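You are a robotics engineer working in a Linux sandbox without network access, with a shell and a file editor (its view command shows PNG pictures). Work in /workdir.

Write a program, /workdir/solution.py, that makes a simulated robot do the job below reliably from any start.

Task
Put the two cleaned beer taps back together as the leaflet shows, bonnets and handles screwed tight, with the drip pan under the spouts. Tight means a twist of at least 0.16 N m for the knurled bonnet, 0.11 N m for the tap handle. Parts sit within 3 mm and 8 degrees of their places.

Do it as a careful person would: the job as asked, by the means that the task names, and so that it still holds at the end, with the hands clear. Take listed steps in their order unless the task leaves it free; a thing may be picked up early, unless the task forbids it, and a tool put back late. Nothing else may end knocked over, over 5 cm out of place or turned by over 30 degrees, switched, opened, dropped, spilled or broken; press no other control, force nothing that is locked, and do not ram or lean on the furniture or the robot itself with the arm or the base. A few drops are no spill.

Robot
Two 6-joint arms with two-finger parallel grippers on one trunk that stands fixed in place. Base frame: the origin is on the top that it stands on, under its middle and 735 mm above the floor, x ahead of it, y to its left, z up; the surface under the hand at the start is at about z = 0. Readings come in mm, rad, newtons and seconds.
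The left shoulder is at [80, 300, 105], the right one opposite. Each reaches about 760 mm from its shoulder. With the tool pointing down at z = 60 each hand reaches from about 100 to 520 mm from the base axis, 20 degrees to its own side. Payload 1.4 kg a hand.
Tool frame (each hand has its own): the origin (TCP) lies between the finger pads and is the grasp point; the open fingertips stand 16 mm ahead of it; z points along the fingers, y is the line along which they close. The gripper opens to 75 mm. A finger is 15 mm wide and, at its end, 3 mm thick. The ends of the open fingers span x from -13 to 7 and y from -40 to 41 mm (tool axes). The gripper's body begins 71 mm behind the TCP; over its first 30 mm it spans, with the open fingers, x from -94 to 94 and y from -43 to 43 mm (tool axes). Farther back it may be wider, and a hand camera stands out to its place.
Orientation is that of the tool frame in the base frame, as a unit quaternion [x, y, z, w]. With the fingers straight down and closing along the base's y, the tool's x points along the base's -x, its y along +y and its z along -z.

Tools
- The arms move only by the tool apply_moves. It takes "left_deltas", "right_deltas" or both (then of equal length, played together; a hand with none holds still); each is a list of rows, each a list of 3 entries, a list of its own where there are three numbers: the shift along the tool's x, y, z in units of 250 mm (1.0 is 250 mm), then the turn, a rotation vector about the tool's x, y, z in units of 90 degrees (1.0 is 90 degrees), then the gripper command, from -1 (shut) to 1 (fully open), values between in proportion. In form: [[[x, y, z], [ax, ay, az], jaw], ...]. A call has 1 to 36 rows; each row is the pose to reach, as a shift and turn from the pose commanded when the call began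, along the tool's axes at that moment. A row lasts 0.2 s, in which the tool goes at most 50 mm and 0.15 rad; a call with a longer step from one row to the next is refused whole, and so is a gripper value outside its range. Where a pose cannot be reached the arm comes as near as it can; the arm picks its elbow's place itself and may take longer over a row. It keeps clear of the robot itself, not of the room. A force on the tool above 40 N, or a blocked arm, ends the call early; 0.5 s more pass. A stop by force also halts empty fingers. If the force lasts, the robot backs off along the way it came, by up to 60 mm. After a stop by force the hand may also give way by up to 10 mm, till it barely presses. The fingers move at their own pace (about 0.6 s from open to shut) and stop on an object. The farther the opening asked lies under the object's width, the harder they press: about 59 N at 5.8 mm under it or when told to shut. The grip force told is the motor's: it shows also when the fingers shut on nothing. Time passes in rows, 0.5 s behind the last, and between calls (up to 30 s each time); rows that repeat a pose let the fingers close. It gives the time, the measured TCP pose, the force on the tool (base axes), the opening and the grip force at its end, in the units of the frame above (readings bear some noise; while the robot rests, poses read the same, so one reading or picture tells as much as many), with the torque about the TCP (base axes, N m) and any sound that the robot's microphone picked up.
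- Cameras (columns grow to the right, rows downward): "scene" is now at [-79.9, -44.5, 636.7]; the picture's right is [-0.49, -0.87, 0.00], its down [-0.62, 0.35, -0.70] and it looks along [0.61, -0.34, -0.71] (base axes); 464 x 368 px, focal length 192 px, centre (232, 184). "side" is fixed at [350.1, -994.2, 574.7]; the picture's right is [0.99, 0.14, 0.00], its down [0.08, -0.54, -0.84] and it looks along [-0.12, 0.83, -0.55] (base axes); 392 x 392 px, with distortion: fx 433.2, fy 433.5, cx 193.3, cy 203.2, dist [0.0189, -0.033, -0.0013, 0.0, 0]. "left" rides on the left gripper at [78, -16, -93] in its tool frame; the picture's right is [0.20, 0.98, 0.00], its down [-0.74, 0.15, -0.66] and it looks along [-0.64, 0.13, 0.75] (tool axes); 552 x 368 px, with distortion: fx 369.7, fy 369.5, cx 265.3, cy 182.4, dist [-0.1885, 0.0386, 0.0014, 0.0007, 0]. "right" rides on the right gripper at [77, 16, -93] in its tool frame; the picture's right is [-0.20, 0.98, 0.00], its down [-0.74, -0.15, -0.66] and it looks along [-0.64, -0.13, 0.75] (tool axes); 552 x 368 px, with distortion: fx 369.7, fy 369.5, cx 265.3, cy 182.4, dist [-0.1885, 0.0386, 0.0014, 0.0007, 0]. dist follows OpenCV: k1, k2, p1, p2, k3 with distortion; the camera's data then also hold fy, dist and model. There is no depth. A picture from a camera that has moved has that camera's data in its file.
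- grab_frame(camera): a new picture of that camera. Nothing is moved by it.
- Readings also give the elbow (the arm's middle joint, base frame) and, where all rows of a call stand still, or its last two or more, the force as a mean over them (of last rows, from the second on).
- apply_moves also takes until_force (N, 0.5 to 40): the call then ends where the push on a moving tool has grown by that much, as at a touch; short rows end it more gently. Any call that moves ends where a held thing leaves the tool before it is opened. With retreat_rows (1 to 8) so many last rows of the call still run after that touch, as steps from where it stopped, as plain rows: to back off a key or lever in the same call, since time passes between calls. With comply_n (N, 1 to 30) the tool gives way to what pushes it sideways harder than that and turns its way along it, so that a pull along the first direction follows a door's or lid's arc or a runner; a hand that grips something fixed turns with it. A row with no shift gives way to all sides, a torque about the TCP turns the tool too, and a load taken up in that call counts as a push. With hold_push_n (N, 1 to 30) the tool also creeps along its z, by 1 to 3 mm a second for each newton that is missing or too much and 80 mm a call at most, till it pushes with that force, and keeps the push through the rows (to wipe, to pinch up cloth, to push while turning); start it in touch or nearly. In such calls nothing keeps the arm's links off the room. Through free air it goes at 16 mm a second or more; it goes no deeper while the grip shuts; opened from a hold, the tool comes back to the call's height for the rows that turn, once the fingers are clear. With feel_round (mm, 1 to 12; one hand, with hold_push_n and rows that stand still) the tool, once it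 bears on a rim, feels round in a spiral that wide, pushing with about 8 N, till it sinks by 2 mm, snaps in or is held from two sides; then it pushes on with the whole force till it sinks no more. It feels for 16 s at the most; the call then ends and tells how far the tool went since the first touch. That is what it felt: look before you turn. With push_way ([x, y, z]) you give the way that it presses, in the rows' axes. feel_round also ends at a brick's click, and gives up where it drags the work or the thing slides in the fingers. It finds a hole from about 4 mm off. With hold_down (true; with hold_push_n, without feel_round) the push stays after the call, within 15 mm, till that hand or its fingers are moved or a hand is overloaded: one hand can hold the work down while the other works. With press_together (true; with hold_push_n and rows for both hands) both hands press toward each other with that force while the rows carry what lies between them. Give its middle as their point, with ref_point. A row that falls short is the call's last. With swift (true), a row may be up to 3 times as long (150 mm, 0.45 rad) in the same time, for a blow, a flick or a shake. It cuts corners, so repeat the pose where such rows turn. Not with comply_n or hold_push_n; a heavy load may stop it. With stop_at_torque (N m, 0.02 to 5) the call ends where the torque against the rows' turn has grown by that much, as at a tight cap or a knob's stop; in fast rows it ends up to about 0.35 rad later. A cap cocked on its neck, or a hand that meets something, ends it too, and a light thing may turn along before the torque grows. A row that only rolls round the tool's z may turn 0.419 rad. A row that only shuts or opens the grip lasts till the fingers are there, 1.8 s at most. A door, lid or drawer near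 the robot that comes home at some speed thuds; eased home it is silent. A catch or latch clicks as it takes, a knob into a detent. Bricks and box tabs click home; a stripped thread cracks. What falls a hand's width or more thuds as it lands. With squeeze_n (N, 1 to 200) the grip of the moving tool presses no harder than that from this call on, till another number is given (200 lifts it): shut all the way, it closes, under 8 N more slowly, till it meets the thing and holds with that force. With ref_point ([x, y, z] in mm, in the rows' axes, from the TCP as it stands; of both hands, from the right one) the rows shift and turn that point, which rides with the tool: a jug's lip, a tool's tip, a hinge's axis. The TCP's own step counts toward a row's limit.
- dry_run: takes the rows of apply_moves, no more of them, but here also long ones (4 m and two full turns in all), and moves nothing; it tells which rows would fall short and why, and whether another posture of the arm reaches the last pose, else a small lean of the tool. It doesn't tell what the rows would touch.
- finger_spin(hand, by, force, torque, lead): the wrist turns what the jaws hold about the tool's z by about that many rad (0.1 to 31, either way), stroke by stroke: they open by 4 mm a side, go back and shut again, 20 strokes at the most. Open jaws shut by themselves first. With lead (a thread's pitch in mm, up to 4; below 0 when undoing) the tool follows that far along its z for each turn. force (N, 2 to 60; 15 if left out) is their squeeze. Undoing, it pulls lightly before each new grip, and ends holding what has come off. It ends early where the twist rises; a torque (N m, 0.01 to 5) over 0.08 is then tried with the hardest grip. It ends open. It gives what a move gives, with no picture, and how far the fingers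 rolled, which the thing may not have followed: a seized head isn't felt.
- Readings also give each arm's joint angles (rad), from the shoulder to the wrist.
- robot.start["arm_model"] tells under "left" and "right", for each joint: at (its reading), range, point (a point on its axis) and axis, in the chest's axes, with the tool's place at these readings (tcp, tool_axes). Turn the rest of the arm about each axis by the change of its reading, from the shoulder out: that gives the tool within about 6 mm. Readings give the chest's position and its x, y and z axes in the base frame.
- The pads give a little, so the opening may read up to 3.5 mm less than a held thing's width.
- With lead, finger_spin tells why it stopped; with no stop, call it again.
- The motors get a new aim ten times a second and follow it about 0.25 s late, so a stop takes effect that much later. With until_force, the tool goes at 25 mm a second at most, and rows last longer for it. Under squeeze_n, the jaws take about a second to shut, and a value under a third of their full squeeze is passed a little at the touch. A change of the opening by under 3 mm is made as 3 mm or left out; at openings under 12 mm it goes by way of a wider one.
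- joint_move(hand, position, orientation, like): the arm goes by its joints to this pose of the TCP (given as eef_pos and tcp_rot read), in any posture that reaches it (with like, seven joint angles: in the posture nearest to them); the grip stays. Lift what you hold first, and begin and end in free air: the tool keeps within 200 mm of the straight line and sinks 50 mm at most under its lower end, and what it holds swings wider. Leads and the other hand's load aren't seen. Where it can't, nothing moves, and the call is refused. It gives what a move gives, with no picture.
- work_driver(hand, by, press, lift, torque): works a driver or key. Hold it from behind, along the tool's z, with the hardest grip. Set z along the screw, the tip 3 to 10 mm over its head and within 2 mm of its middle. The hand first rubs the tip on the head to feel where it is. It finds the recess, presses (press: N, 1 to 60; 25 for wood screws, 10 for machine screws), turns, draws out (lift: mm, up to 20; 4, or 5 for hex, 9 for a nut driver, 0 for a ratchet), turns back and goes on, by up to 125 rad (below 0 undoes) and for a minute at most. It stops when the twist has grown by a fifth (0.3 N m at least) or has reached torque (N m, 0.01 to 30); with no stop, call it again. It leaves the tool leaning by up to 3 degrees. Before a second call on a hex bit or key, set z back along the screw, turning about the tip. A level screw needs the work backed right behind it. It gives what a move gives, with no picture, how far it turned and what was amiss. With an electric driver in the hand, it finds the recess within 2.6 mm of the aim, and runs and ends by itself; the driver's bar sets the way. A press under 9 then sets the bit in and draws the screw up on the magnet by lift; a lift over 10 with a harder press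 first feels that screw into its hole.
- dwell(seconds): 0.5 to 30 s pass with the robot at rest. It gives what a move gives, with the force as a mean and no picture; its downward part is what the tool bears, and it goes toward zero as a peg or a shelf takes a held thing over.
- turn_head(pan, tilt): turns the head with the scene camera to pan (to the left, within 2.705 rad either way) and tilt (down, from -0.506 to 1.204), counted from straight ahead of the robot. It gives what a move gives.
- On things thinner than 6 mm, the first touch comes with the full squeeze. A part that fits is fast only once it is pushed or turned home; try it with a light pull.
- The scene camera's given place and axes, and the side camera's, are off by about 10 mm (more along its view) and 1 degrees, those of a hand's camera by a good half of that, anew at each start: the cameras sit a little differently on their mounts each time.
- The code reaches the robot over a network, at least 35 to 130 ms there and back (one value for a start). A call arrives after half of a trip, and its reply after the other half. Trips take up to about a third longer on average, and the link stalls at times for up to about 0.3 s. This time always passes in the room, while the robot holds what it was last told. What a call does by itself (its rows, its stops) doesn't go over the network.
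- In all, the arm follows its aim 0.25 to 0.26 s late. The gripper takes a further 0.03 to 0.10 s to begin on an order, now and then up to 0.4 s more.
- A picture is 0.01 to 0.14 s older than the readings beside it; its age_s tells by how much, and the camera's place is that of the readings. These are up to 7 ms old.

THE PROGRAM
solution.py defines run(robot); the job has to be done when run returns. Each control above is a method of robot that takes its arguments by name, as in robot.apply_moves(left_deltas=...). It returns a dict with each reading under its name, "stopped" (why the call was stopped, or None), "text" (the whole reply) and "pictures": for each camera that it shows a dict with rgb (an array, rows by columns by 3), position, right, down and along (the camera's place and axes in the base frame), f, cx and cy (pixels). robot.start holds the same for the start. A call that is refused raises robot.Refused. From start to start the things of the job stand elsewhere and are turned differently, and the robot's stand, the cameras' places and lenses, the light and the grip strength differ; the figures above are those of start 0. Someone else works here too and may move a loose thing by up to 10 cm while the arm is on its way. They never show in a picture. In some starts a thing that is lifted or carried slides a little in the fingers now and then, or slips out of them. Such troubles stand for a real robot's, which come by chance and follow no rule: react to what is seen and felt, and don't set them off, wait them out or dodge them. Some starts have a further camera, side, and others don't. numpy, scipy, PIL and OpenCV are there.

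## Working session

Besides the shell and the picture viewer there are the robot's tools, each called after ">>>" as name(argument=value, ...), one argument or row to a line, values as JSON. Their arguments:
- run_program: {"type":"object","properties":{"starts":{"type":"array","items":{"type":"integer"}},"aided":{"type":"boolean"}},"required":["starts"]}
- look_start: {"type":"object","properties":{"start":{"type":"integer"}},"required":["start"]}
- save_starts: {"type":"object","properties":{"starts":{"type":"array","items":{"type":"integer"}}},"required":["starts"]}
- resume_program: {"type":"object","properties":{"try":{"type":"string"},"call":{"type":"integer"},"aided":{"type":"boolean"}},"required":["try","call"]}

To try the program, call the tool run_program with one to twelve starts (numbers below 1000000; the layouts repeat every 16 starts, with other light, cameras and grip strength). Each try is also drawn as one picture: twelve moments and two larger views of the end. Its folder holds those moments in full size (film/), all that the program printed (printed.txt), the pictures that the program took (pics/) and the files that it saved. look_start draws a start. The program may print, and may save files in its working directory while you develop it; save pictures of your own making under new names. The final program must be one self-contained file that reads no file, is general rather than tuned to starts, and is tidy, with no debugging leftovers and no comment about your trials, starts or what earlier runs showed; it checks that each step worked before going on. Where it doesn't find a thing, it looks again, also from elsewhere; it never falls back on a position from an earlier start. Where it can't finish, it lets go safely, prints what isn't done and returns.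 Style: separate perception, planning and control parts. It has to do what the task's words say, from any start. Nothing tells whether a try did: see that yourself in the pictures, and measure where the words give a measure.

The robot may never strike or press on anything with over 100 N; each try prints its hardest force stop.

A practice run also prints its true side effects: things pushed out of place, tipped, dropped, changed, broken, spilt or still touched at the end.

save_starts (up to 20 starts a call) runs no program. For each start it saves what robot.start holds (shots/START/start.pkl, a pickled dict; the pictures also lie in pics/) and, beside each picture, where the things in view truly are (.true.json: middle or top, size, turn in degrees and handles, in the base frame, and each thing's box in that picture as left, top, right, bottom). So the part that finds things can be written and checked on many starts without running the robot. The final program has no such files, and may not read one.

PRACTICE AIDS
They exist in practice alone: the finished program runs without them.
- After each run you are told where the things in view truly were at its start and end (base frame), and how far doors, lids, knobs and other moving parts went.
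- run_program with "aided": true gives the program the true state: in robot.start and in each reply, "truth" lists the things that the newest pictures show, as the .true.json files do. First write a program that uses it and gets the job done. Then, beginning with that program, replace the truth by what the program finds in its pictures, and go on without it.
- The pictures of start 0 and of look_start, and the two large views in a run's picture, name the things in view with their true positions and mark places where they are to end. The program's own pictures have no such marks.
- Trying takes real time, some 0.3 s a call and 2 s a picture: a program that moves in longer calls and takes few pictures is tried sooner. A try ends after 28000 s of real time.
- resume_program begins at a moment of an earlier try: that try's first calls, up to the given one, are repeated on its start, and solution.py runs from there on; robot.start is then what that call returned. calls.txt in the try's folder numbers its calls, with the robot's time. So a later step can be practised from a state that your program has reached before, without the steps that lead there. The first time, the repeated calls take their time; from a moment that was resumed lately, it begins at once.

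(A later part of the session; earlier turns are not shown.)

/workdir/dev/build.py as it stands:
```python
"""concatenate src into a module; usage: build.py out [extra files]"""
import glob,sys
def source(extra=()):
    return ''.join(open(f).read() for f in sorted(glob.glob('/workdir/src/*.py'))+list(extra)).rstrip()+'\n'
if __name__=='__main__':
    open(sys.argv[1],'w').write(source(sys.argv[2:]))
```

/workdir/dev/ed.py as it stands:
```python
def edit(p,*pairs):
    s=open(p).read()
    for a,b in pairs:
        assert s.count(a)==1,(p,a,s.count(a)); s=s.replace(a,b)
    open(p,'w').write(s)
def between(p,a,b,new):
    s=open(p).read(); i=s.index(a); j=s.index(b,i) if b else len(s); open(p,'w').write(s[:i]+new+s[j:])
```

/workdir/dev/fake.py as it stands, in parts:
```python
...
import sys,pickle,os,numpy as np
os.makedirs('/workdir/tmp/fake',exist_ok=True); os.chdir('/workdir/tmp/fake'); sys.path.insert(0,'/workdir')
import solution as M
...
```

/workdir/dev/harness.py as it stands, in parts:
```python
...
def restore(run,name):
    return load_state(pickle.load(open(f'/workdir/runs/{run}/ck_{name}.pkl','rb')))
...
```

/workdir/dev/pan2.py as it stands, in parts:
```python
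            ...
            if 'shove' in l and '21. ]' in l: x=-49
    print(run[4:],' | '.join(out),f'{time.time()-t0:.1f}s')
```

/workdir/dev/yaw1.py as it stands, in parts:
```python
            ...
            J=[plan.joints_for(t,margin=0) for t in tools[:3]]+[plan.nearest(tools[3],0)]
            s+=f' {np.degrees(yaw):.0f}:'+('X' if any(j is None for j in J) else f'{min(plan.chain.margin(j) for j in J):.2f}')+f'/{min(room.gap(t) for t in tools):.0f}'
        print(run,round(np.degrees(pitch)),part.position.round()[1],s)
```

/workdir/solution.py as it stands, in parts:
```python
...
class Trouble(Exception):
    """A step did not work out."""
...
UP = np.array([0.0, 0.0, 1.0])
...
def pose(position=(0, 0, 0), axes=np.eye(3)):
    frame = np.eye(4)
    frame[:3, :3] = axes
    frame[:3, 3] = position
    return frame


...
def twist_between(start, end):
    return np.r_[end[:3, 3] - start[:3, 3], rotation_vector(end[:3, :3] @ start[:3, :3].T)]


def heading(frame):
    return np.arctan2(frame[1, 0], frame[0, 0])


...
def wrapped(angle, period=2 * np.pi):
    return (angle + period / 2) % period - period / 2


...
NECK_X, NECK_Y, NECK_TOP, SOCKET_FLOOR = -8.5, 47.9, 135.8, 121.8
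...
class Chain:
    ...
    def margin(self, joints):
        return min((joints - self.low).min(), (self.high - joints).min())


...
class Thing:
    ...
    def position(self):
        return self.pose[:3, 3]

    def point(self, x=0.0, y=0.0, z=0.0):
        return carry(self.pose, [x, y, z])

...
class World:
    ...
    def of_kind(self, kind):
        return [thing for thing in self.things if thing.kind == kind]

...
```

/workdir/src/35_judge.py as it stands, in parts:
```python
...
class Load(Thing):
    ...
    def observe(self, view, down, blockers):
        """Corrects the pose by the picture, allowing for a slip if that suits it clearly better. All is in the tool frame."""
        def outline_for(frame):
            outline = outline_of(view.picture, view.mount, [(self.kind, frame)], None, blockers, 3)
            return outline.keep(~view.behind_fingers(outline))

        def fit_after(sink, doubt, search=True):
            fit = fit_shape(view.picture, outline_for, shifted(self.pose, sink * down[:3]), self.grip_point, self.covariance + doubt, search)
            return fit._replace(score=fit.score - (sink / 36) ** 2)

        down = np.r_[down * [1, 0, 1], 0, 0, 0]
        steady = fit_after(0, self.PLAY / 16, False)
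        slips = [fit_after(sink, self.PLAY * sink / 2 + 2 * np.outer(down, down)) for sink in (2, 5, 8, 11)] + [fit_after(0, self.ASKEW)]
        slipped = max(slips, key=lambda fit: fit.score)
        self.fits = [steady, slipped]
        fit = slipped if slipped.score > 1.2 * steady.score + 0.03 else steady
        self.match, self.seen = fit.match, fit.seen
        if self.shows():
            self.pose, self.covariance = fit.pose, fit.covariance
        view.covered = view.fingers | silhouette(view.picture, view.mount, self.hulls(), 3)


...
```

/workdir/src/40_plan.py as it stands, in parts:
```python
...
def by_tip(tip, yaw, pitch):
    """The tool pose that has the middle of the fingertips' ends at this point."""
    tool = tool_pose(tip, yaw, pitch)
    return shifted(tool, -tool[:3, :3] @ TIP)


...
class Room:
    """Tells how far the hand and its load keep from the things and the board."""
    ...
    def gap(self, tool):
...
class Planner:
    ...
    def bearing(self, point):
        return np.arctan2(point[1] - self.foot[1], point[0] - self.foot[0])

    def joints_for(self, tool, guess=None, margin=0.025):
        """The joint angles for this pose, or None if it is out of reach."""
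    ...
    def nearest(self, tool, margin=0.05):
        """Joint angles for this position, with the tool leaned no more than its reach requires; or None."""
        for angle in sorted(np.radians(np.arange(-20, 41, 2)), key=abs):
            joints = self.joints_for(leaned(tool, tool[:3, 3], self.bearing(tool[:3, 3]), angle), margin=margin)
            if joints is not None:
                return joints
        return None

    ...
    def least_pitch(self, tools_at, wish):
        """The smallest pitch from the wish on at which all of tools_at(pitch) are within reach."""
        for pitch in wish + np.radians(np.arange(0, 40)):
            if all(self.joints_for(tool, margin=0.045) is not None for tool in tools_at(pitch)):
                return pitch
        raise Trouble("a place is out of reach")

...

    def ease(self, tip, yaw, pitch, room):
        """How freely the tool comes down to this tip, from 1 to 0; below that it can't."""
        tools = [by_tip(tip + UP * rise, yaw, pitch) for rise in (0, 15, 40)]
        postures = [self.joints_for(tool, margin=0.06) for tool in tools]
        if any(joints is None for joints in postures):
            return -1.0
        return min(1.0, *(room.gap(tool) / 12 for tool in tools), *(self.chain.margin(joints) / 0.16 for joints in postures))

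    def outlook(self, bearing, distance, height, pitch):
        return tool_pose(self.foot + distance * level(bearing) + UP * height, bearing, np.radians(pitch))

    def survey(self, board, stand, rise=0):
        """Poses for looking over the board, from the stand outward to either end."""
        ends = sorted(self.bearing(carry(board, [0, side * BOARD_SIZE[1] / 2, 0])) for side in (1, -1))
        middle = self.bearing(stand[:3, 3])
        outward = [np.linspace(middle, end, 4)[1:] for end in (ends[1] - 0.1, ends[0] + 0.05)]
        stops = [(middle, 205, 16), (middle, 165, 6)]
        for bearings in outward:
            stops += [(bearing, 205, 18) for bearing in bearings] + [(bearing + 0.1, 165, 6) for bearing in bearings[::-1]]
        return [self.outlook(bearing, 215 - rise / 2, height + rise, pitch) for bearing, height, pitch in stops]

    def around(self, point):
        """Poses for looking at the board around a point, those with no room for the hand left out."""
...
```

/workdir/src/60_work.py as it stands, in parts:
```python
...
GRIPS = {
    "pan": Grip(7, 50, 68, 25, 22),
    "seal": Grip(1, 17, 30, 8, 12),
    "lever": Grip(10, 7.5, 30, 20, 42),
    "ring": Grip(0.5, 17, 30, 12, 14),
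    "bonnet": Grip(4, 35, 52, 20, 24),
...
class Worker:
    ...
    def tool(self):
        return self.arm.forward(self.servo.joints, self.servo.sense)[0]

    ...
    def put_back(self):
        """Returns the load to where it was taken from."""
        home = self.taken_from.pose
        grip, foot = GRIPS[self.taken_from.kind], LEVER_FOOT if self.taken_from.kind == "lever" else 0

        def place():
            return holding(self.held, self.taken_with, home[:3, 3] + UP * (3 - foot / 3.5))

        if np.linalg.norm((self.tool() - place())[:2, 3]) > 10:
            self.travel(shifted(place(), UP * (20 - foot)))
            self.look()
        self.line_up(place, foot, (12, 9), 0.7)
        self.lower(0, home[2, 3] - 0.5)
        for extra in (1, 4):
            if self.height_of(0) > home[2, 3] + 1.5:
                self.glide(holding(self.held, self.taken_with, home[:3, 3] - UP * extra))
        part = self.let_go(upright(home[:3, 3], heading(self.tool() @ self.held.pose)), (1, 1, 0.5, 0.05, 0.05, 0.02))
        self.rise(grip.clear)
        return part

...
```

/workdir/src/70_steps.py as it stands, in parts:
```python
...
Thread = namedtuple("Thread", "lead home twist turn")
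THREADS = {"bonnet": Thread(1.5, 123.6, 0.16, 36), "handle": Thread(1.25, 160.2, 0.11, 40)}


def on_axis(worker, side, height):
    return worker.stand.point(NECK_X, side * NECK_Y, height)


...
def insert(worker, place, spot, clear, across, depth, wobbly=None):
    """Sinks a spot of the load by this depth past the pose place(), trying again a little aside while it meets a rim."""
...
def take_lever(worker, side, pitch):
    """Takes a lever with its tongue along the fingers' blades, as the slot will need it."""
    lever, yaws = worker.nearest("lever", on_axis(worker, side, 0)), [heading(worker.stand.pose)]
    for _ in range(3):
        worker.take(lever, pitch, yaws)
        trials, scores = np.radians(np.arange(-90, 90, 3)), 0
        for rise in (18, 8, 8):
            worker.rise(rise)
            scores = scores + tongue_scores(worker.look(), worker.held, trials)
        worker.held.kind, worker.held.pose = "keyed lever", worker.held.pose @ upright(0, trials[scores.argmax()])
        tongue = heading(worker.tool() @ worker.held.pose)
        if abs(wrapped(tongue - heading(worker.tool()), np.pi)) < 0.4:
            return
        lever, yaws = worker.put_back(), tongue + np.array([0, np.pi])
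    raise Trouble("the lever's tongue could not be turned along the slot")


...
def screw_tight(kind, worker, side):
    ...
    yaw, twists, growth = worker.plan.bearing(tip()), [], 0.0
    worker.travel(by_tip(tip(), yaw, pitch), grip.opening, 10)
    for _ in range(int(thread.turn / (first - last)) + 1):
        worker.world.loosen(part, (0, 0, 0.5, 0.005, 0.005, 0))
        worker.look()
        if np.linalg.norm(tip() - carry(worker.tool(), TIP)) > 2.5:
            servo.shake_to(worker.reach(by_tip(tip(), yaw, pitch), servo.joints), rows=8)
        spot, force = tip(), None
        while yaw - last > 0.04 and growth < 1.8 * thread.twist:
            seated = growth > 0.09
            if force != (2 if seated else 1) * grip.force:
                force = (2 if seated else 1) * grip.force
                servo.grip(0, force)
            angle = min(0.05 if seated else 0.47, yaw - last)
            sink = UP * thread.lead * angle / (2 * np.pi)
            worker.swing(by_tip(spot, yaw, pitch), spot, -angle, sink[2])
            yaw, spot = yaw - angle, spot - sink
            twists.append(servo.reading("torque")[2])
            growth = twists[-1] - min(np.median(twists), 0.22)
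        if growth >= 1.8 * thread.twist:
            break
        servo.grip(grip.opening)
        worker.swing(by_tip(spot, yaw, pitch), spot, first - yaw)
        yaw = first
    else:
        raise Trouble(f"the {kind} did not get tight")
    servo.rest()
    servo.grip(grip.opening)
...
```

```bash
cd /workdir && export PYTHONPATH=$PYTHONPATH:dev && python - <<'E'
from ed import *
between('src/40_plan.py','    def ease(','    def outlook(','''    def ease(self, tip, yaw, pitch, room):
        """How freely the tool comes down to this tip; minus infinity where it can't."""
        tools = [by_tip(tip + UP * rise, yaw, pitch) for rise in (0, 15, 40)]
        postures, gaps = [self.joints_for(tool, margin=0.06) for tool in tools], [room.gap(tool) for tool in tools]
        if any(joints is None for joints in postures) or min(gaps) < -2:
            return -np.inf
        return np.minimum(gaps, 12).sum() + 40 * min(0.14, *map(self.chain.margin, postures))

    def roomiest(self, tip, yaws, pitch, room):
        """The yaw with which the tool comes down to this tip most freely; the earlier ones are preferred."""
        merits = [self.ease(tip, yaw, pitch, room) - 0.5 * index for index, yaw in enumerate(yaws)]
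        if max(merits) == -np.inf:
            raise Trouble("there is no room for the hand")
        return yaws[np.argmax(merits)]

    def change_of_grip(self, tip, turn, pitch, room):
        """The yaws at which to leave a thing at this tip and to take it again, so that the grip turns by this much or half a turn less."""
        starts = self.bearing(tip) + np.arange(-1.5, 1.51, 0.1)
        pairs = [(yaw, yaw + change) for yaw in starts for change in (turn, turn - np.copysign(np.pi, turn))]
        return max(pairs, key=lambda pair: min(self.ease(tip, yaw, pitch, room) - abs(yaw - self.bearing(tip)) for yaw in pair))

''')
edit('src/70_steps.py',('''        tongue = heading(worker.tool() @ worker.held.pose)
        if abs(wrapped(tongue - heading(worker.tool()), np.pi)) < 0.4:
            return
        lever, yaws = worker.put_back(), tongue + np.array([0, np.pi])
''','''        turn = wrapped(heading(worker.tool() @ worker.held.pose) - heading(worker.tool()), np.pi)
        if abs(turn) < 0.4:
            return
        tip = lever.point(z=GRIPS["lever"].height)
        yaw, *yaws = worker.plan.change_of_grip(tip, turn, pitch, Room(worker.world.things, GRIPS["lever"].opening))
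        worker.taken_with = by_tip(tip, yaw, pitch)
        lever = worker.put_back()
'''))
edit('src/60_work.py',('''        if np.linalg.norm((self.tool() - place())[:2, 3]) > 10:
''','''        if np.linalg.norm(twist_between(self.tool(), place()) * [1, 1, 0, 0, 0, 50]) > 10:
'''))
E
python dev/build.py solution.py dev/harness.py && cat > dev/yaw2.py <<'E'
import sys,os,numpy as np,time
os.makedirs('/workdir/tmp/fake',exist_ok=True); os.chdir('/workdir/tmp/fake'); sys.path.insert(0,'/workdir')
import solution as M
from solution import *
for run in sys.argv[1:]:
    w=M.restore(run,'lever-1'); slot=heading(w.stand.pose); plan=w.plan
    pitch=plan.least_pitch(lambda pitch: [by_tip(on_axis(w,-1,NECK_TOP+40),slot+turn,pitch) for turn in (-.45,0,.45)],np.radians(8))
    for part in sorted(w.world.of_kind('lever'),key=lambda t:t.position[1]):
        room=Room([t for t in w.world.things if t is not part],30); tip=part.point(z=10); t0=time.time()
        pair=plan.change_of_grip(tip,1.5,pitch,room); s=f'{time.time()-t0:.1f}s'
        for yaw in pair:
            tools=[by_tip(tip+UP*r,yaw,pitch) for r in (0,15,40)]+[by_tip(tip,yaw,pitch)@pose((0,0,-87))]
            J=[plan.joints_for(t,margin=0) for t in tools[:3]]+[plan.nearest(tools[3],0)]
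            s+=f' {np.degrees(yaw):.0f}:'+('X' if any(j is None for j in J) else f'{min(plan.chain.margin(j) for j in J):.2f}')+f'/{[round(room.gap(t)) for t in tools]}'
        print(run,round(np.degrees(pitch)),part.position.round()[1],s)
E
python dev/yaw2.py 024_start11 024_start13 024_start15 024_start3 024_start7
```

```text
024_start11 10 -428.0 2.6s -53:0.31/[12, 22, 30, 30] 33:0.25/[12, 26, 30, 30]
024_start11 10 -107.0 1.4s -35:0.19/[12, 26, 30, 30] 51:0.30/[12, 22, 30, 30]
024_start13 10 -417.0 1.9s -51:0.32/[12, 23, 30, 30] 35:0.25/[12, 25, 30, 30]
024_start15 11 -419.0 2.7s -51:0.31/[12, 22, 30, 30] 35:0.23/[12, 25, 30, 30]
024_start15 11 -99.0 3.9s -34:0.17/[12, 25, 30, 30] 52:0.29/[12, 21, 30, 30]
024_start3 9 -418.0 2.7s -45:0.31/[13, 27, 30, 30] 41:0.23/[12, 15, 25, 30]
024_start3 9 -97.0 2.3s -33:0.18/[13, 27, 30, 30] 52:0.28/[12, 23, 30, 30]
024_start7 12 -416.0 3.5s -44:0.32/[13, 26, 30, 30] 42:0.21/[12, 17, 30, 30]
024_start7 12 -96.0 2.1s 52:0.30/[12, 21, 30, 30] -42:0.13/[12, 15, 29, 30]
```

>>> run_program(
  starts=[5,10,12,19,20,22,23,24,25,27,29,30],
  aided=true,
)

```text
start 5: the simulator could not run this start; take another

start 10: the simulator could not run this start; take another

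start 12: the simulator could not run this start; take another

start 19: the program ran to its end; ended at 1775 s after 925 calls; force stops 0; side effects: none; picture: runs/026_start19/film.png
truly, at the start (base frame, mm): tap lever middle [355.0, -100.0, 42.0], turned -90.0 degrees; tap seal middle [280.0, -420.0, 19.0], turned -90.0 degrees; tap lever middle [355.0, -420.0, 42.0], turned 0.0 degrees; bearing ring middle [280.0, -485.0, 20.0], turned -90.0 degrees; drip pan middle [350.0, -570.0, 18.0], turned 0.0 degrees; knurled bonnet middle [360.0, -20.0, 19.0], turned -90.0 degrees; tap handle middle [440.0, -60.0, 53.0], turned -90.0 degrees; knurled bonnet middle [360.0, -500.0, 19.0], turned -90.0 degrees; tap handle middle [440.0, -460.0, 53.0], turned -90.0 degrees; wash basket middle [355.0, 302.0, 50.0], turned 0.0 degrees; tap board middle [350.0, -260.0, 13.0], turned -90.0 degrees; tap stand middle [377.0, -265.0, 77.0], turned -90.0 degrees; small wooden bin middle [425.0, -790.0, 38.0], turned -90.0 degrees; tap leaflet middle [656.0, -23.0, 133.0], turned -89.0 degrees
truly, at the end (base frame, mm): tap lever middle [369.0, -217.0, 151.0], turned -88.0 degrees; tap lever middle [368.0, -313.0, 151.0], turned -92.0 degrees; drip pan middle [329.0, -266.0, 32.0], turned 90.0 degrees; knurled bonnet middle [369.0, -217.0, 142.0], turned 106.0 degrees; tap handle middle [369.0, -217.0, 213.0], turned -108.0 degrees; knurled bonnet middle [369.0, -313.0, 142.0], turned 172.0 degrees; tap handle middle [368.0, -313.0, 213.0], turned -69.0 degrees; wash basket middle [355.0, 302.0, 50.0], turned 0.0 degrees; tap stand middle [377.0, -265.0, 77.0], turned -90.0 degrees; tap board middle [350.0, -260.0, 13.0], turned -90.0 degrees; tap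 leaflet middle [656.0, -23.0, 133.0], turned -89.0 degrees
Both taps are put together and the drip pan is in place.
real 3059 cpu 152 calls 925

start 20: the program ran to its end; ended at 1709 s after 897 calls; force stops 0; side effects: none; picture: runs/026_start20/film.png
truly, at the start (base frame, mm): tap seal middle [280.0, -100.0, 19.0], turned -90.0 degrees; tap lever middle [355.0, -100.0, 42.0], turned -90.0 degrees; bearing ring middle [280.0, -35.0, 20.0], turned -90.0 degrees; tap seal middle [280.0, -420.0, 19.0], turned -90.0 degrees; tap lever middle [355.0, -420.0, 42.0], turned 0.0 degrees; bearing ring middle [280.0, -485.0, 20.0], turned -90.0 degrees; drip pan middle [350.0, -570.0, 18.0], turned 0.0 degrees; knurled bonnet middle [360.0, -20.0, 19.0], turned -90.0 degrees; tap handle middle [440.0, -60.0, 53.0], turned -90.0 degrees; knurled bonnet middle [360.0, -500.0, 19.0], turned -90.0 degrees; tap handle middle [440.0, -460.0, 53.0], turned -90.0 degrees; wash basket middle [355.0, 302.0, 50.0], turned 0.0 degrees; tap leaflet middle [629.0, 45.0, 133.0], turned -92.0 degrees; tap board middle [350.0, -260.0, 13.0], turned -90.0 degrees; small wooden bin middle [425.0, -790.0, 38.0], turned -90.0 degrees; tap stand middle [380.0, -260.0, 77.0], turned -90.0 degrees
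truly, at the end (base frame, mm): tap seal middle [372.0, -212.0, 132.0], turned -116.0 degrees; tap lever middle [372.0, -212.0, 151.0], turned -86.0 degrees; bearing ring middle [372.0, -212.0, 145.0], turned -122.0 degrees; tap seal middle [372.0, -308.0, 132.0], turned -64.0 degrees; tap lever middle [372.0, -308.0, 151.0], turned 89.0 degrees; bearing ring middle [372.0, -308.0, 145.0], turned -52.0 degrees; drip pan middle [331.0, -260.0, 32.0], turned 90.0 degrees; knurled bonnet middle [372.0, -212.0, 142.0], turned 106.0 degrees; tap handle middle [372.0, -212.0, 213.0], turned -101.0 degrees; knurled bonnet middle [372.0, -308.0, 142.0], turned 169.0 degrees; tap handle middle [372.0, -308.0, 213.0], turned -67.0 degrees; wash basket middle [355.0, 302.0, 50.0], turned 0.0 degrees; tap stand middle [380.0, -260.0, 77.0], turned -90.0 degrees; tap board middle [350.0, -260.0, 13.0], turned -90.0 degrees; tap leaflet middle [629.0, 45.0, 133.0], turned -92.0 degrees
Both taps are put together and the drip pan is in place.
real 2887 cpu 148 calls 897

start 22: the program ran to its end; ended at 1620 s after 872 calls; force stops 0; side effects: none; picture: runs/026_start22/film.png
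truly, at the start (base frame, mm): tap lever middle [355.0, -100.0, 42.0], turned -90.0 degrees; bearing ring middle [280.0, -35.0, 20.0], turned -90.0 degrees; tap seal middle [280.0, -420.0, 19.0], turned -90.0 degrees; tap lever middle [355.0, -420.0, 42.0], turned 0.0 degrees; bearing ring middle [280.0, -485.0, 20.0], turned -90.0 degrees; drip pan middle [350.0, -570.0, 18.0], turned 0.0 degrees; knurled bonnet middle [360.0, -20.0, 19.0], turned -90.0 degrees; tap handle middle [440.0, -60.0, 53.0], turned -90.0 degrees; knurled bonnet middle [360.0, -500.0, 19.0], turned -90.0 degrees; tap handle middle [440.0, -460.0, 53.0], turned -90.0 degrees; wash basket middle [355.0, 302.0, 50.0], turned 0.0 degrees; tap leaflet middle [628.0, 8.0, 133.0], turned -91.0 degrees; tap board middle [350.0, -260.0, 13.0], turned -90.0 degrees; tap stand middle [380.0, -260.0, 77.0], turned -90.0 degrees; small wooden bin middle [425.0, -790.0, 38.0], turned -90.0 degrees
truly, at the end (base frame, mm): tap lever middle [372.0, -212.0, 151.0], turned -86.0 degrees; bearing ring middle [372.0, -212.0, 145.0], turned -125.0 degrees; tap lever middle [372.0, -308.0, 151.0], turned -91.0 degrees; bearing ring middle [372.0, -308.0, 145.0], turned -52.0 degrees; drip pan middle [332.0, -259.0, 32.0], turned 90.0 degrees; knurled bonnet middle [372.0, -212.0, 142.0], turned 107.0 degrees; tap handle middle [372.0, -212.0, 213.0], turned -107.0 degrees; knurled bonnet middle [372.0, -308.0, 142.0], turned 171.0 degrees; tap handle middle [372.0, -308.0, 213.0], turned -64.0 degrees; wash basket middle [355.0, 302.0, 50.0], turned 0.0 degrees; tap stand middle [380.0, -260.0, 77.0], turned -90.0 degrees; tap board middle [350.0, -260.0, 13.0], turned -90.0 degrees; tap leaflet middle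 [628.0, 8.0, 133.0], turned -91.0 degrees
Both taps are put together and the drip pan is in place.
real 2781 cpu 160 calls 872

start 23: the simulator could not run this start; take another

start 24: the program ran to its end; ended at 1667 s after 899 calls; force stops 0; side effects: none; picture: runs/026_start24/film.png
truly, at the start (base frame, mm): tap lever middle [355.0, -100.0, 42.0], turned -90.0 degrees; bearing ring middle [280.0, -35.0, 20.0], turned -90.0 degrees; tap seal middle [280.0, -420.0, 19.0], turned -90.0 degrees; tap lever middle [355.0, -420.0, 42.0], turned 0.0 degrees; bearing ring middle [280.0, -485.0, 20.0], turned -90.0 degrees; drip pan middle [350.0, -570.0, 18.0], turned 0.0 degrees; knurled bonnet middle [360.0, -20.0, 19.0], turned -90.0 degrees; tap handle middle [440.0, -60.0, 53.0], turned -90.0 degrees; knurled bonnet middle [360.0, -500.0, 19.0], turned -90.0 degrees; tap handle middle [440.0, -460.0, 53.0], turned -90.0 degrees; wash basket middle [355.0, 302.0, 50.0], turned 0.0 degrees; tap leaflet middle [636.0, 128.0, 133.0], turned -90.0 degrees; tap board middle [350.0, -260.0, 13.0], turned -90.0 degrees; small wooden bin middle [425.0, -790.0, 38.0], turned -90.0 degrees; tap stand middle [380.0, -260.0, 77.0], turned -90.0 degrees
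truly, at the end (base frame, mm): tap lever middle [372.0, -211.0, 151.0], turned -91.0 degrees; bearing ring middle [371.0, -212.0, 145.0], turned -126.0 degrees; tap lever middle [372.0, -308.0, 151.0], turned 90.0 degrees; bearing ring middle [372.0, -308.0, 145.0], turned -53.0 degrees; drip pan middle [330.0, -261.0, 32.0], turned 90.0 degrees; knurled bonnet middle [372.0, -212.0, 142.0], turned 108.0 degrees; tap handle middle [372.0, -211.0, 213.0], turned -106.0 degrees; knurled bonnet middle [372.0, -308.0, 142.0], turned 174.0 degrees; tap handle middle [372.0, -308.0, 213.0], turned -69.0 degrees; wash basket middle [355.0, 302.0, 50.0], turned 0.0 degrees; tap stand middle [380.0, -260.0, 77.0], turned -90.0 degrees; tap board middle [350.0, -260.0, 13.0], turned -90.0 degrees; tap leaflet middle [636.0, 128.0, 133.0], turned -90.0 degrees
Both taps are put together and the drip pan is in place.
real 2783 cpu 142 calls 899

start 25: the simulator could not run this start; take another

start 27: the program ran to its end; ended at 1664 s after 899 calls; force stops 0; side effects: none; picture: runs/026_start27/film.png
truly, at the start (base frame, mm): tap lever middle [354.0, -101.0, 42.0], turned -90.0 degrees; tap seal middle [279.0, -421.0, 19.0], turned -90.0 degrees; tap lever middle [354.0, -421.0, 42.0], turned 0.0 degrees; bearing ring middle [280.0, -486.0, 20.0], turned -90.0 degrees; drip pan middle [349.0, -571.0, 18.0], turned 0.0 degrees; knurled bonnet middle [360.0, -21.0, 19.0], turned -90.0 degrees; tap handle middle [439.0, -61.0, 53.0], turned -90.0 degrees; knurled bonnet middle [360.0, -501.0, 19.0], turned -90.0 degrees; tap handle middle [439.0, -461.0, 53.0], turned -90.0 degrees; wash basket middle [355.0, 302.0, 50.0],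 turned 0.0 degrees; tap leaflet middle [642.0, 47.0, 133.0], turned -86.0 degrees; tap board middle [349.0, -261.0, 13.0], turned -90.0 degrees; tap stand middle [375.0, -268.0, 77.0], turned -89.0 degrees; small wooden bin middle [425.0, -790.0, 38.0], turned -90.0 degrees
truly, at the end (base frame, mm): tap lever middle [368.0, -316.0, 151.0], turned -91.0 degrees; drip pan middle [326.0, -268.0, 32.0], turned 91.0 degrees; knurled bonnet middle [367.0, -220.0, 142.0], turned 104.0 degrees; tap handle middle [367.0, -220.0, 213.0], turned -105.0 degrees; knurled bonnet middle [368.0, -316.0, 142.0], turned 166.0 degrees; tap handle middle [368.0, -316.0, 213.0], turned -70.0 degrees; wash basket middle [355.0, 302.0, 50.0], turned 0.0 degrees; tap stand middle [375.0, -268.0, 77.0], turned -89.0 degrees; tap board middle [349.0, -261.0, 13.0], turned -90.0 degrees; tap leaflet middle [642.0, 47.0, 133.0], turned -86.0 degrees
Both taps are put together and the drip pan is in place.
real 2743 cpu 146 calls 899

start 29: the program ran to its end; ended at 1689 s after 909 calls; force stops 0; side effects: none; picture: runs/026_start29/film.png
truly, at the start (base frame, mm): tap seal middle [280.0, -100.0, 19.0], turned -90.0 degrees; tap lever middle [355.0, -100.0, 42.0], turned -90.0 degrees; bearing ring middle [280.0, -35.0, 20.0], turned -90.0 degrees; tap seal middle [280.0, -420.0, 19.0], turned -90.0 degrees; tap lever middle [355.0, -420.0, 42.0], turned 0.0 degrees; bearing ring middle [280.0, -485.0, 20.0], turned -90.0 degrees; drip pan middle [350.0, -570.0, 18.0], turned 0.0 degrees; knurled bonnet middle [360.0, -20.0, 19.0], turned -90.0 degrees; tap handle middle [440.0, -60.0, 53.0], turned -90.0 degrees; knurled bonnet middle [360.0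, -500.0, 19.0], turned -90.0 degrees; tap handle middle [440.0, -460.0, 53.0], turned -90.0 degrees; wash basket middle [355.0, 302.0, 50.0], turned 0.0 degrees; tap leaflet middle [621.0, 25.0, 133.0], turned -91.0 degrees; tap board middle [350.0, -260.0, 13.0], turned -90.0 degrees; tap stand middle [380.0, -261.0, 77.0], turned -90.0 degrees; small wooden bin middle [425.0, -790.0, 38.0], turned -90.0 degrees
truly, at the end (base frame, mm): tap seal middle [371.0, -212.0, 132.0], turned -118.0 degrees; tap lever middle [372.0, -212.0, 151.0], turned -86.0 degrees; bearing ring middle [372.0, -212.0, 145.0], turned -126.0 degrees; tap seal middle [371.0, -308.0, 132.0], turned -62.0 degrees; tap lever middle [371.0, -308.0, 151.0], turned -87.0 degrees; bearing ring middle [372.0, -308.0, 145.0], turned -50.0 degrees; drip pan middle [330.0, -260.0, 32.0], turned 90.0 degrees; knurled bonnet middle [372.0, -212.0, 142.0], turned 106.0 degrees; tap handle middle [372.0, -212.0, 213.0], turned -106.0 degrees; knurled bonnet middle [372.0, -308.0, 142.0], turned 168.0 degrees; tap handle middle [371.0, -308.0, 213.0], turned -68.0 degrees; wash basket middle [355.0, 302.0, 50.0], turned 0.0 degrees; tap stand middle [380.0, -260.0, 77.0], turned -90.0 degrees; tap board middle [350.0, -260.0, 13.0], turned -90.0 degrees; tap leaflet middle [621.0, 25.0, 133.0], turned -91.0 degrees
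Both taps are put together and the drip pan is in place.
real 2835 cpu 143 calls 909

start 30: the program ran to its end; ended at 1871 s after 1009 calls; force stops 0; side effects: none; picture: runs/026_start30/film.png
truly, at the start (base frame, mm): tap seal middle [280.0, -420.0, 19.0], turned -90.0 degrees; tap lever middle [355.0, -420.0, 42.0], turned 0.0 degrees; bearing ring middle [280.0, -485.0, 20.0], turned -90.0 degrees; drip pan middle [350.0, -570.0, 18.0], turned 0.0 degrees; knurled bonnet middle [360.0, -20.0, 19.0], turned -90.0 degrees; tap handle middle [440.0, -60.0, 53.0], turned -90.0 degrees; knurled bonnet middle [360.0, -500.0, 19.0], turned -90.0 degrees; tap handle middle [440.0, -460.0, 53.0], turned -90.0 degrees; wash basket middle [355.0, 302.0, 50.0], turned 0.0 degrees; tap leaflet middle [627.0, 73.0, 133.0], turned -89.0 degrees; tap board middle [350.0, -260.0, 13.0], turned -90.0 degrees; small wooden bin middle [425.0, -790.0, 38.0], turned -90.0 degrees; tap stand middle [380.0, -260.0, 77.0], turned -90.0 degrees
truly, at the end (base frame, mm): tap lever middle [372.0, -308.0, 151.0], turned -89.0 degrees; drip pan middle [331.0, -259.0, 32.0], turned 90.0 degrees; knurled bonnet middle [372.0, -212.0, 142.0], turned 109.0 degrees; tap handle middle [372.0, -212.0, 213.0], turned -106.0 degrees; knurled bonnet middle [372.0, -308.0, 142.0], turned 174.0 degrees; tap handle middle [372.0, -308.0, 213.0], turned -69.0 degrees; wash basket middle [355.0, 302.0, 50.0], turned 0.0 degrees; tap stand middle [380.0, -260.0, 77.0], turned -90.0 degrees; tap board middle [350.0, -260.0, 13.0], turned -90.0 degrees; tap leaflet middle [627.0, 73.0, 133.0], turned -89.0 degrees
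Both taps are put together and the drip pan is in place.
real 3063 cpu 163 calls 1009
```

```bash
cd /workdir && export PYTHONPATH=$PYTHONPATH:dev && cp -r src tmp/src_026 && python dev/ev.py 026 2>&1 | cut -c1-900; python dev/tw.py 026 2>&1 | tail -30 | cut -c1-250; cat dev/tw.py
```

```text
026_start19 [69] pan at [324, -267, 32] tilt 0; [70] pan at [329, -266, 32] tilt 0
026_start20 [68] pan at [328, -260, 32] tilt 0
026_start22 [67] pan at [326, -260, 32] tilt 0; [69] pan at [332, -260, 32] tilt 0
026_start24 [71] pan at [327, -261, 32] tilt 0
026_start27 [70] pan at [323, -268, 32] tilt 0
026_start29 [68] pan at [327, -260, 32] tilt 0
026_start30 [67] pan at [326, -259, 32] tilt 0; [69] pan at [331, -259, 32] tilt 0; [525] bonnet at [385, 38, 19] tilt 0; [526] T: the bonnet is not where it should be; [527] bonnet at [399, 71, 19] tilt 0
Traceback (most recent call last):
  File "/workdir/dev/tw.py", line 14, in <module>
    for r in sys.argv[1:]: table(r)
                           ~~~~~^^^
  File "/workdir/dev/tw.py", line 4, in table
    L=pickle.load(open(f'/workdir/runs/{run}/log.pkl','rb')); seq={}
                  ~~~~^^^^^^^^^^^^^^^^^^^^^^^^^^^^^^^^^^^^^
FileNotFoundError: [Errno 2] No such file or directory: '/workdir/runs/026/log.pkl'
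"""true turn of each screwed part since it was let go, with the torque reading, near the end"""
import pickle,sys,numpy as np
def table(run,show=6):
    L=pickle.load(open(f'/workdir/runs/{run}/log.pkl','rb')); seq={}
    for n,name,r in L:
        for t in r.get('truth',[]):
            k=t['name'].split()[-1]
            if k in('bonnet','handle') and t['centre'][2]>130 and name!='grab_frame' and 'right_torque' in r and t['centre'][2]<(148.5 if k=='bonnet' else 219.5) and abs(t['centre'][0]-371)<4:
                seq.setdefault((k,int(t['centre'][1]>-262)),[]).append((n,t['yaw'],r['right_torque'][2],t['centre'][2],r['right_opening']))
    for key,v in seq.items():
        a=np.array(v); y=-np.degrees(np.unwrap(np.radians(a[:,1]))); y-=y[0]
        end=np.argmax(y>=y.max()-.5); out=[f'{y[i]:.0f}:{a[i,2]:.2f}' for i in range(max(0,end-show),min(len(a),end+4))]
        print(run,key,'z0',a[0,3],'final',round(y[-1]),' '.join(out))
for r in sys.argv[1:]: table(r)
```

View /workdir/runs/026_start30/film.png

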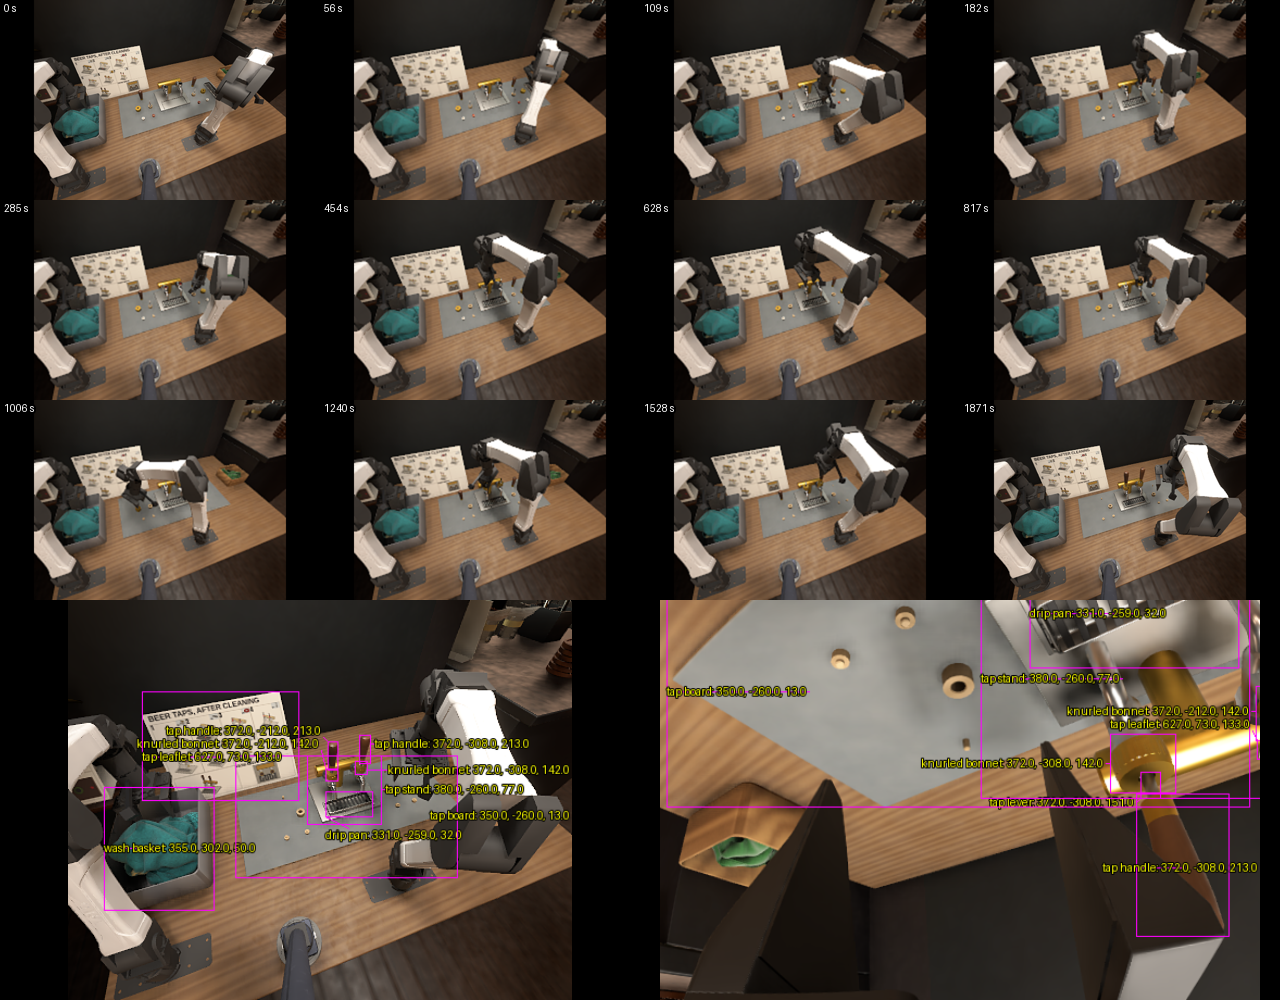

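```bash
cd /workdir && export PYTHONPATH=$PYTHONPATH:dev && python dev/tw.py $(ls runs | grep ^026) 2>&1 | cut -c5-170; python dev/slid.py $(ls runs | grep ^026) 2>&1 | cut -c1-300 | tail -12
```

```text
start19 ('bonnet', 0) z0 147.0 final 1216 1118:-0.04 1118:-0.08 1118:-0.09 1145:0.14 1172:0.16 1199:0.16 1216:0.39 1216:0.40 1216:0.43 1216:-0.03
start19 ('bonnet', 1) z0 147.0 final 1215 1123:0.02 1150:0.12 1176:0.12 1203:0.17 1215:0.36 1215:0.28 1216:0.42 1216:-0.16 1216:-0.09 1216:0.00
start19 ('handle', 0) z0 218.0 final 1442 1399:0.13 1415:0.14 1416:0.09 1416:-0.07 1416:-0.06 1436:0.17 1442:0.23 1442:0.22 1442:0.43 1442:0.02
start19 ('handle', 1) z0 218.0 final 1441 1422:-0.07 1422:0.00 1423:-0.01 1424:0.22 1427:0.19 1427:0.22 1441:0.25 1441:0.24 1441:0.43 1441:0.02
start20 ('bonnet', 0) z0 147.0 final 1213 1110:0.07 1110:-0.06 1110:-0.03 1137:0.12 1164:0.13 1191:0.15 1213:0.43 1213:-0.12 1213:-0.09 1213:0.05
start20 ('bonnet', 1) z0 148.0 final 1215 1122:0.08 1122:-0.09 1122:-0.04 1149:0.10 1176:0.14 1202:0.19 1215:0.32 1215:0.33 1215:0.36 1215:0.23
start20 ('handle', 0) z0 218.0 final 1439 1390:-0.06 1389:-0.09 1414:0.12 1434:0.24 1434:0.23 1436:0.30 1439:0.33 1439:0.02 1439:-0.09 1439:-0.06
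start20 ('handle', 1) z0 218.0 final 1436 1418:0.14 1419:0.09 1419:-0.09 1419:-0.10 1434:0.24 1434:0.27 1436:0.32 1436:-0.03 1436:-0.08 1436:-0.02
start22 ('bonnet', 0) z0 147.0 final 1218 1118:0.06 1118:-0.05 1118:0.00 1143:0.14 1170:0.13 1197:0.11 1218:0.47 1218:-0.19 1218:-0.08 1218:-0.01
start22 ('bonnet', 1) z0 147.0 final 1215 1123:-0.05 1123:-0.01 1123:0.06 1148:0.07 1175:0.09 1202:0.15 1215:0.29 1215:0.23 1215:0.34 1215:0.26
start22 ('handle', 0) z0 218.0 final 1437 1389:-0.04 1389:-0.09 1389:-0.03 1413:0.14 1434:0.28 1435:0.31 1437:0.32 1437:-0.01 1437:-0.05 1437:-0.06
start22 ('handle', 1) z0 218.0 final 1441 1384:-0.07 1384:-0.11 1410:0.11 1436:0.29 1438:0.30 1440:0.31 1441:0.66 1441:0.20 1441:0.01 1441:-0.04
start24 ('bonnet', 0) z0 147.0 final 1215 1118:-0.07 1146:0.11 1171:0.10 1199:0.15 1215:0.38 1215:0.42 1216:0.45 1216:-0.03 1216:-0.07 1216:0.00
start24 ('bonnet', 1) z0 147.0 final 1212 1151:0.10 1178:0.12 1205:0.20 1205:0.20 1207:0.25 1210:0.31 1212:0.43 1212:0.01 1212:0.02 1212:-0.01
start24 ('handle', 0) z0 218.0 final 1441 1390:0.02 1415:0.17 1433:0.29 1434:0.27 1436:0.28 1439:0.26 1441:0.32 1441:-0.03 1441:0.02 1441:-0.03
start24 ('handle', 1) z0 218.0 final 1440 1420:0.05 1420:-0.11 1420:-0.06 1435:0.22 1436:0.26 1438:0.27 1440:0.30 1440:-0.04 1440:-0.03 1440:-0.04
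start27 ('bonnet', 0) z0 147.0 final 1216 1113:-0.08 1113:-0.01 1113:0.02 1138:0.13 1165:0.12 1192:0.11 1217:0.50 1217:-0.13 1217:-0.05 1217:-0.03
start27 ('handle', 0) z0 218.0 final 1441 1426:0.20 1429:0.21 1432:0.24 1435:0.29 1438:0.26 1440:0.30 1441:0.71 1441:0.22 1441:0.01 1441:-0.01
start29 ('bonnet', 0) z0 147.0 final 1216 1113:0.02 1113:-0.04 1113:-0.01 1139:0.10 1166:0.10 1194:0.15 1216:0.43 1216:-0.12 1216:-0.07 1216:-0.01
start29 ('bonnet', 1) z0 147.0 final 1216 1123:0.07 1123:-0.05 1123:-0.02 1149:0.10 1176:0.09 1204:0.18 1216:0.34 1216:0.31 1216:0.44 1216:-0.12
start29 ('handle', 0) z0 218.0 final 1442 1419:0.14 1426:0.19 1427:0.07 1427:-0.09 1427:-0.02 1427:0.05 1442:0.53 1442:-0.17 1442:-0.09 1442:-0.01
start29 ('handle', 1) z0 218.0 final 1441 1389:0.06 1389:-0.11 1389:-0.05 1414:0.13 1437:0.24 1438:0.31 1441:0.30 1441:0.01 1441:0.02 1441:0.02
start30 ('bonnet', 0) z0 147.0 final 1214 1207:0.10 1207:-0.08 1207:-0.01 1209:0.30 1211:0.33 1213:0.45 1214:0.03 1214:-0.04 1214:-0.01 1214:0.07
start30 ('bonnet', 1) z0 147.0 final 1214 1159:0.12 1187:0.16 1207:0.22 1207:0.26 1208:0.35 1211:0.34 1214:0.46 1214:0.09 1214:-0.01 1214:0.00
start30 ('handle', 0) z0 218.0 final 1442 1428:0.25 1429:0.25 1431:0.27 1434:0.28 1437:0.27 1439:0.28 1442:0.35 1442:0.10 1442:0.00 1442:-0.07
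start30 ('handle', 1) z0 218.0 final 1441 1421:-0.09 1434:0.25 1434:0.22 1434:0.25 1436:0.28 1439:0.27 1441:0.33 1441:0.00 1441:-0.07 1441:0.00
026_start19 seal 85:[0,0,0]1 87:[1,0,0]0 89:[3,1,-1]-1 91:[1,0,0]0 95:[0,1,0]-1 101:[0,0,0]0 106:[1,0,0]0
026_start19 seal 122:[0,0,0]-0 124:[0,0,-1]-0 126:[3,0,-1]-1 128:[0,0,0]1 131:[0,0,-1]-1 134:[0,0,0]-1 137:[0,0,0]-1
026_start19 ring 273:[0,0,0]-0 275:[1,1,0]-0 277:[4,1,-1]-1 279:[1,1,1]0 282:[1,1,1]-0 286:[1,1,1]-0 289:[1,1,0]-0 291:[1,1,0]-0
026_start19 handle 770:[0,0,0]0 772:[0,-1,-1]1 774:[-1,-2,-1]-0 776:[-3,-1,-1]0 781:[-1,-2,0]-1 784:[-2,-1,-1]-0
026_start20 ring 255:[0,0,0]-0 257:[1,0,0]-0 259:[4,0,0]-1 261:[1,0,0]1 264:[2,0,0]-1 269:[1,0,0]-0 272:[1,0,0]-1 275:[2,0,0]-0 277:[1,0,-1]0
026_start20 ring 290:[0,0,0]-0 292:[1,-1,-1]1 294:[2,-1,2]-1 296:[0,-1,3]-0 301:[1,-1,2]0 303:[0,-1,3]-1 306:[0,-1,2]-1 308:[1,-1,3]1
026_start27 pan 47:[0,0,0]-0 49:[-2,1,1]0 52:[-3,0,0]0 55:[-2,0,0]-1 57:[-1,0,0]0
026_start29 lever 167:[0,0,0]-3 169:[0,0,-1]-4 171:[1,-1,0]-4 173:[1,-1,0]-4 175:[0,0,0]-4 177:[0,-1,0]-3 180:[0,0,1]-4 186:[0,0,0]-3 192:[0,-1,0]-3 198:[0,-1,0]-3 202:[1,-1,0]-3 204:[0,-1,1]-3 208:[1,-1,0]-3 213:[0,-1,0]-3 216:[0,-1,0]-3 219:[0,-1,0]-3 221:[0,-1,1]-2 225:[1,-1
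026_start30 ring 366:[0,0,0]-0 368:[1,0,0]1 370:[1,0,2]-1 372:[0,0,3]-1 375:[0,-1,2]-1 378:[0,-1,3]-2 381:[1,0,2]-1 383:[0,-1,2]-3
```

```bash
cd /workdir && export PYTHONPATH=$PYTHONPATH:dev && python - <<'E'
from ed import *
edit('src/70_steps.py',
('''THREADS = {"bonnet": Thread(1.5, 123.6, 0.16, 36), "handle": Thread(1.25, 160.2, 0.11, 40)}
''','''THREADS = {"bonnet": Thread(1.5, 123.6, 0.16, 36), "handle": Thread(1.25, 160.2, 0.11, 40)}
TWIST_MARGIN = 0.2
'''),
("and growth < 1.8 * thread.twist:","and growth < thread.twist + TWIST_MARGIN:"),
("if growth >= 1.8 * thread.twist:","if growth >= thread.twist + TWIST_MARGIN:"),
("min(0.05 if seated else 0.47","min(0.025 if seated else 0.47"))
edit('src/35_judge.py',("        self.fits = [steady, slipped]\n",""))
E
python dev/build.py solution.py && python -c "import solution" && wc -l solution.py
```

```text
2148 solution.py
```

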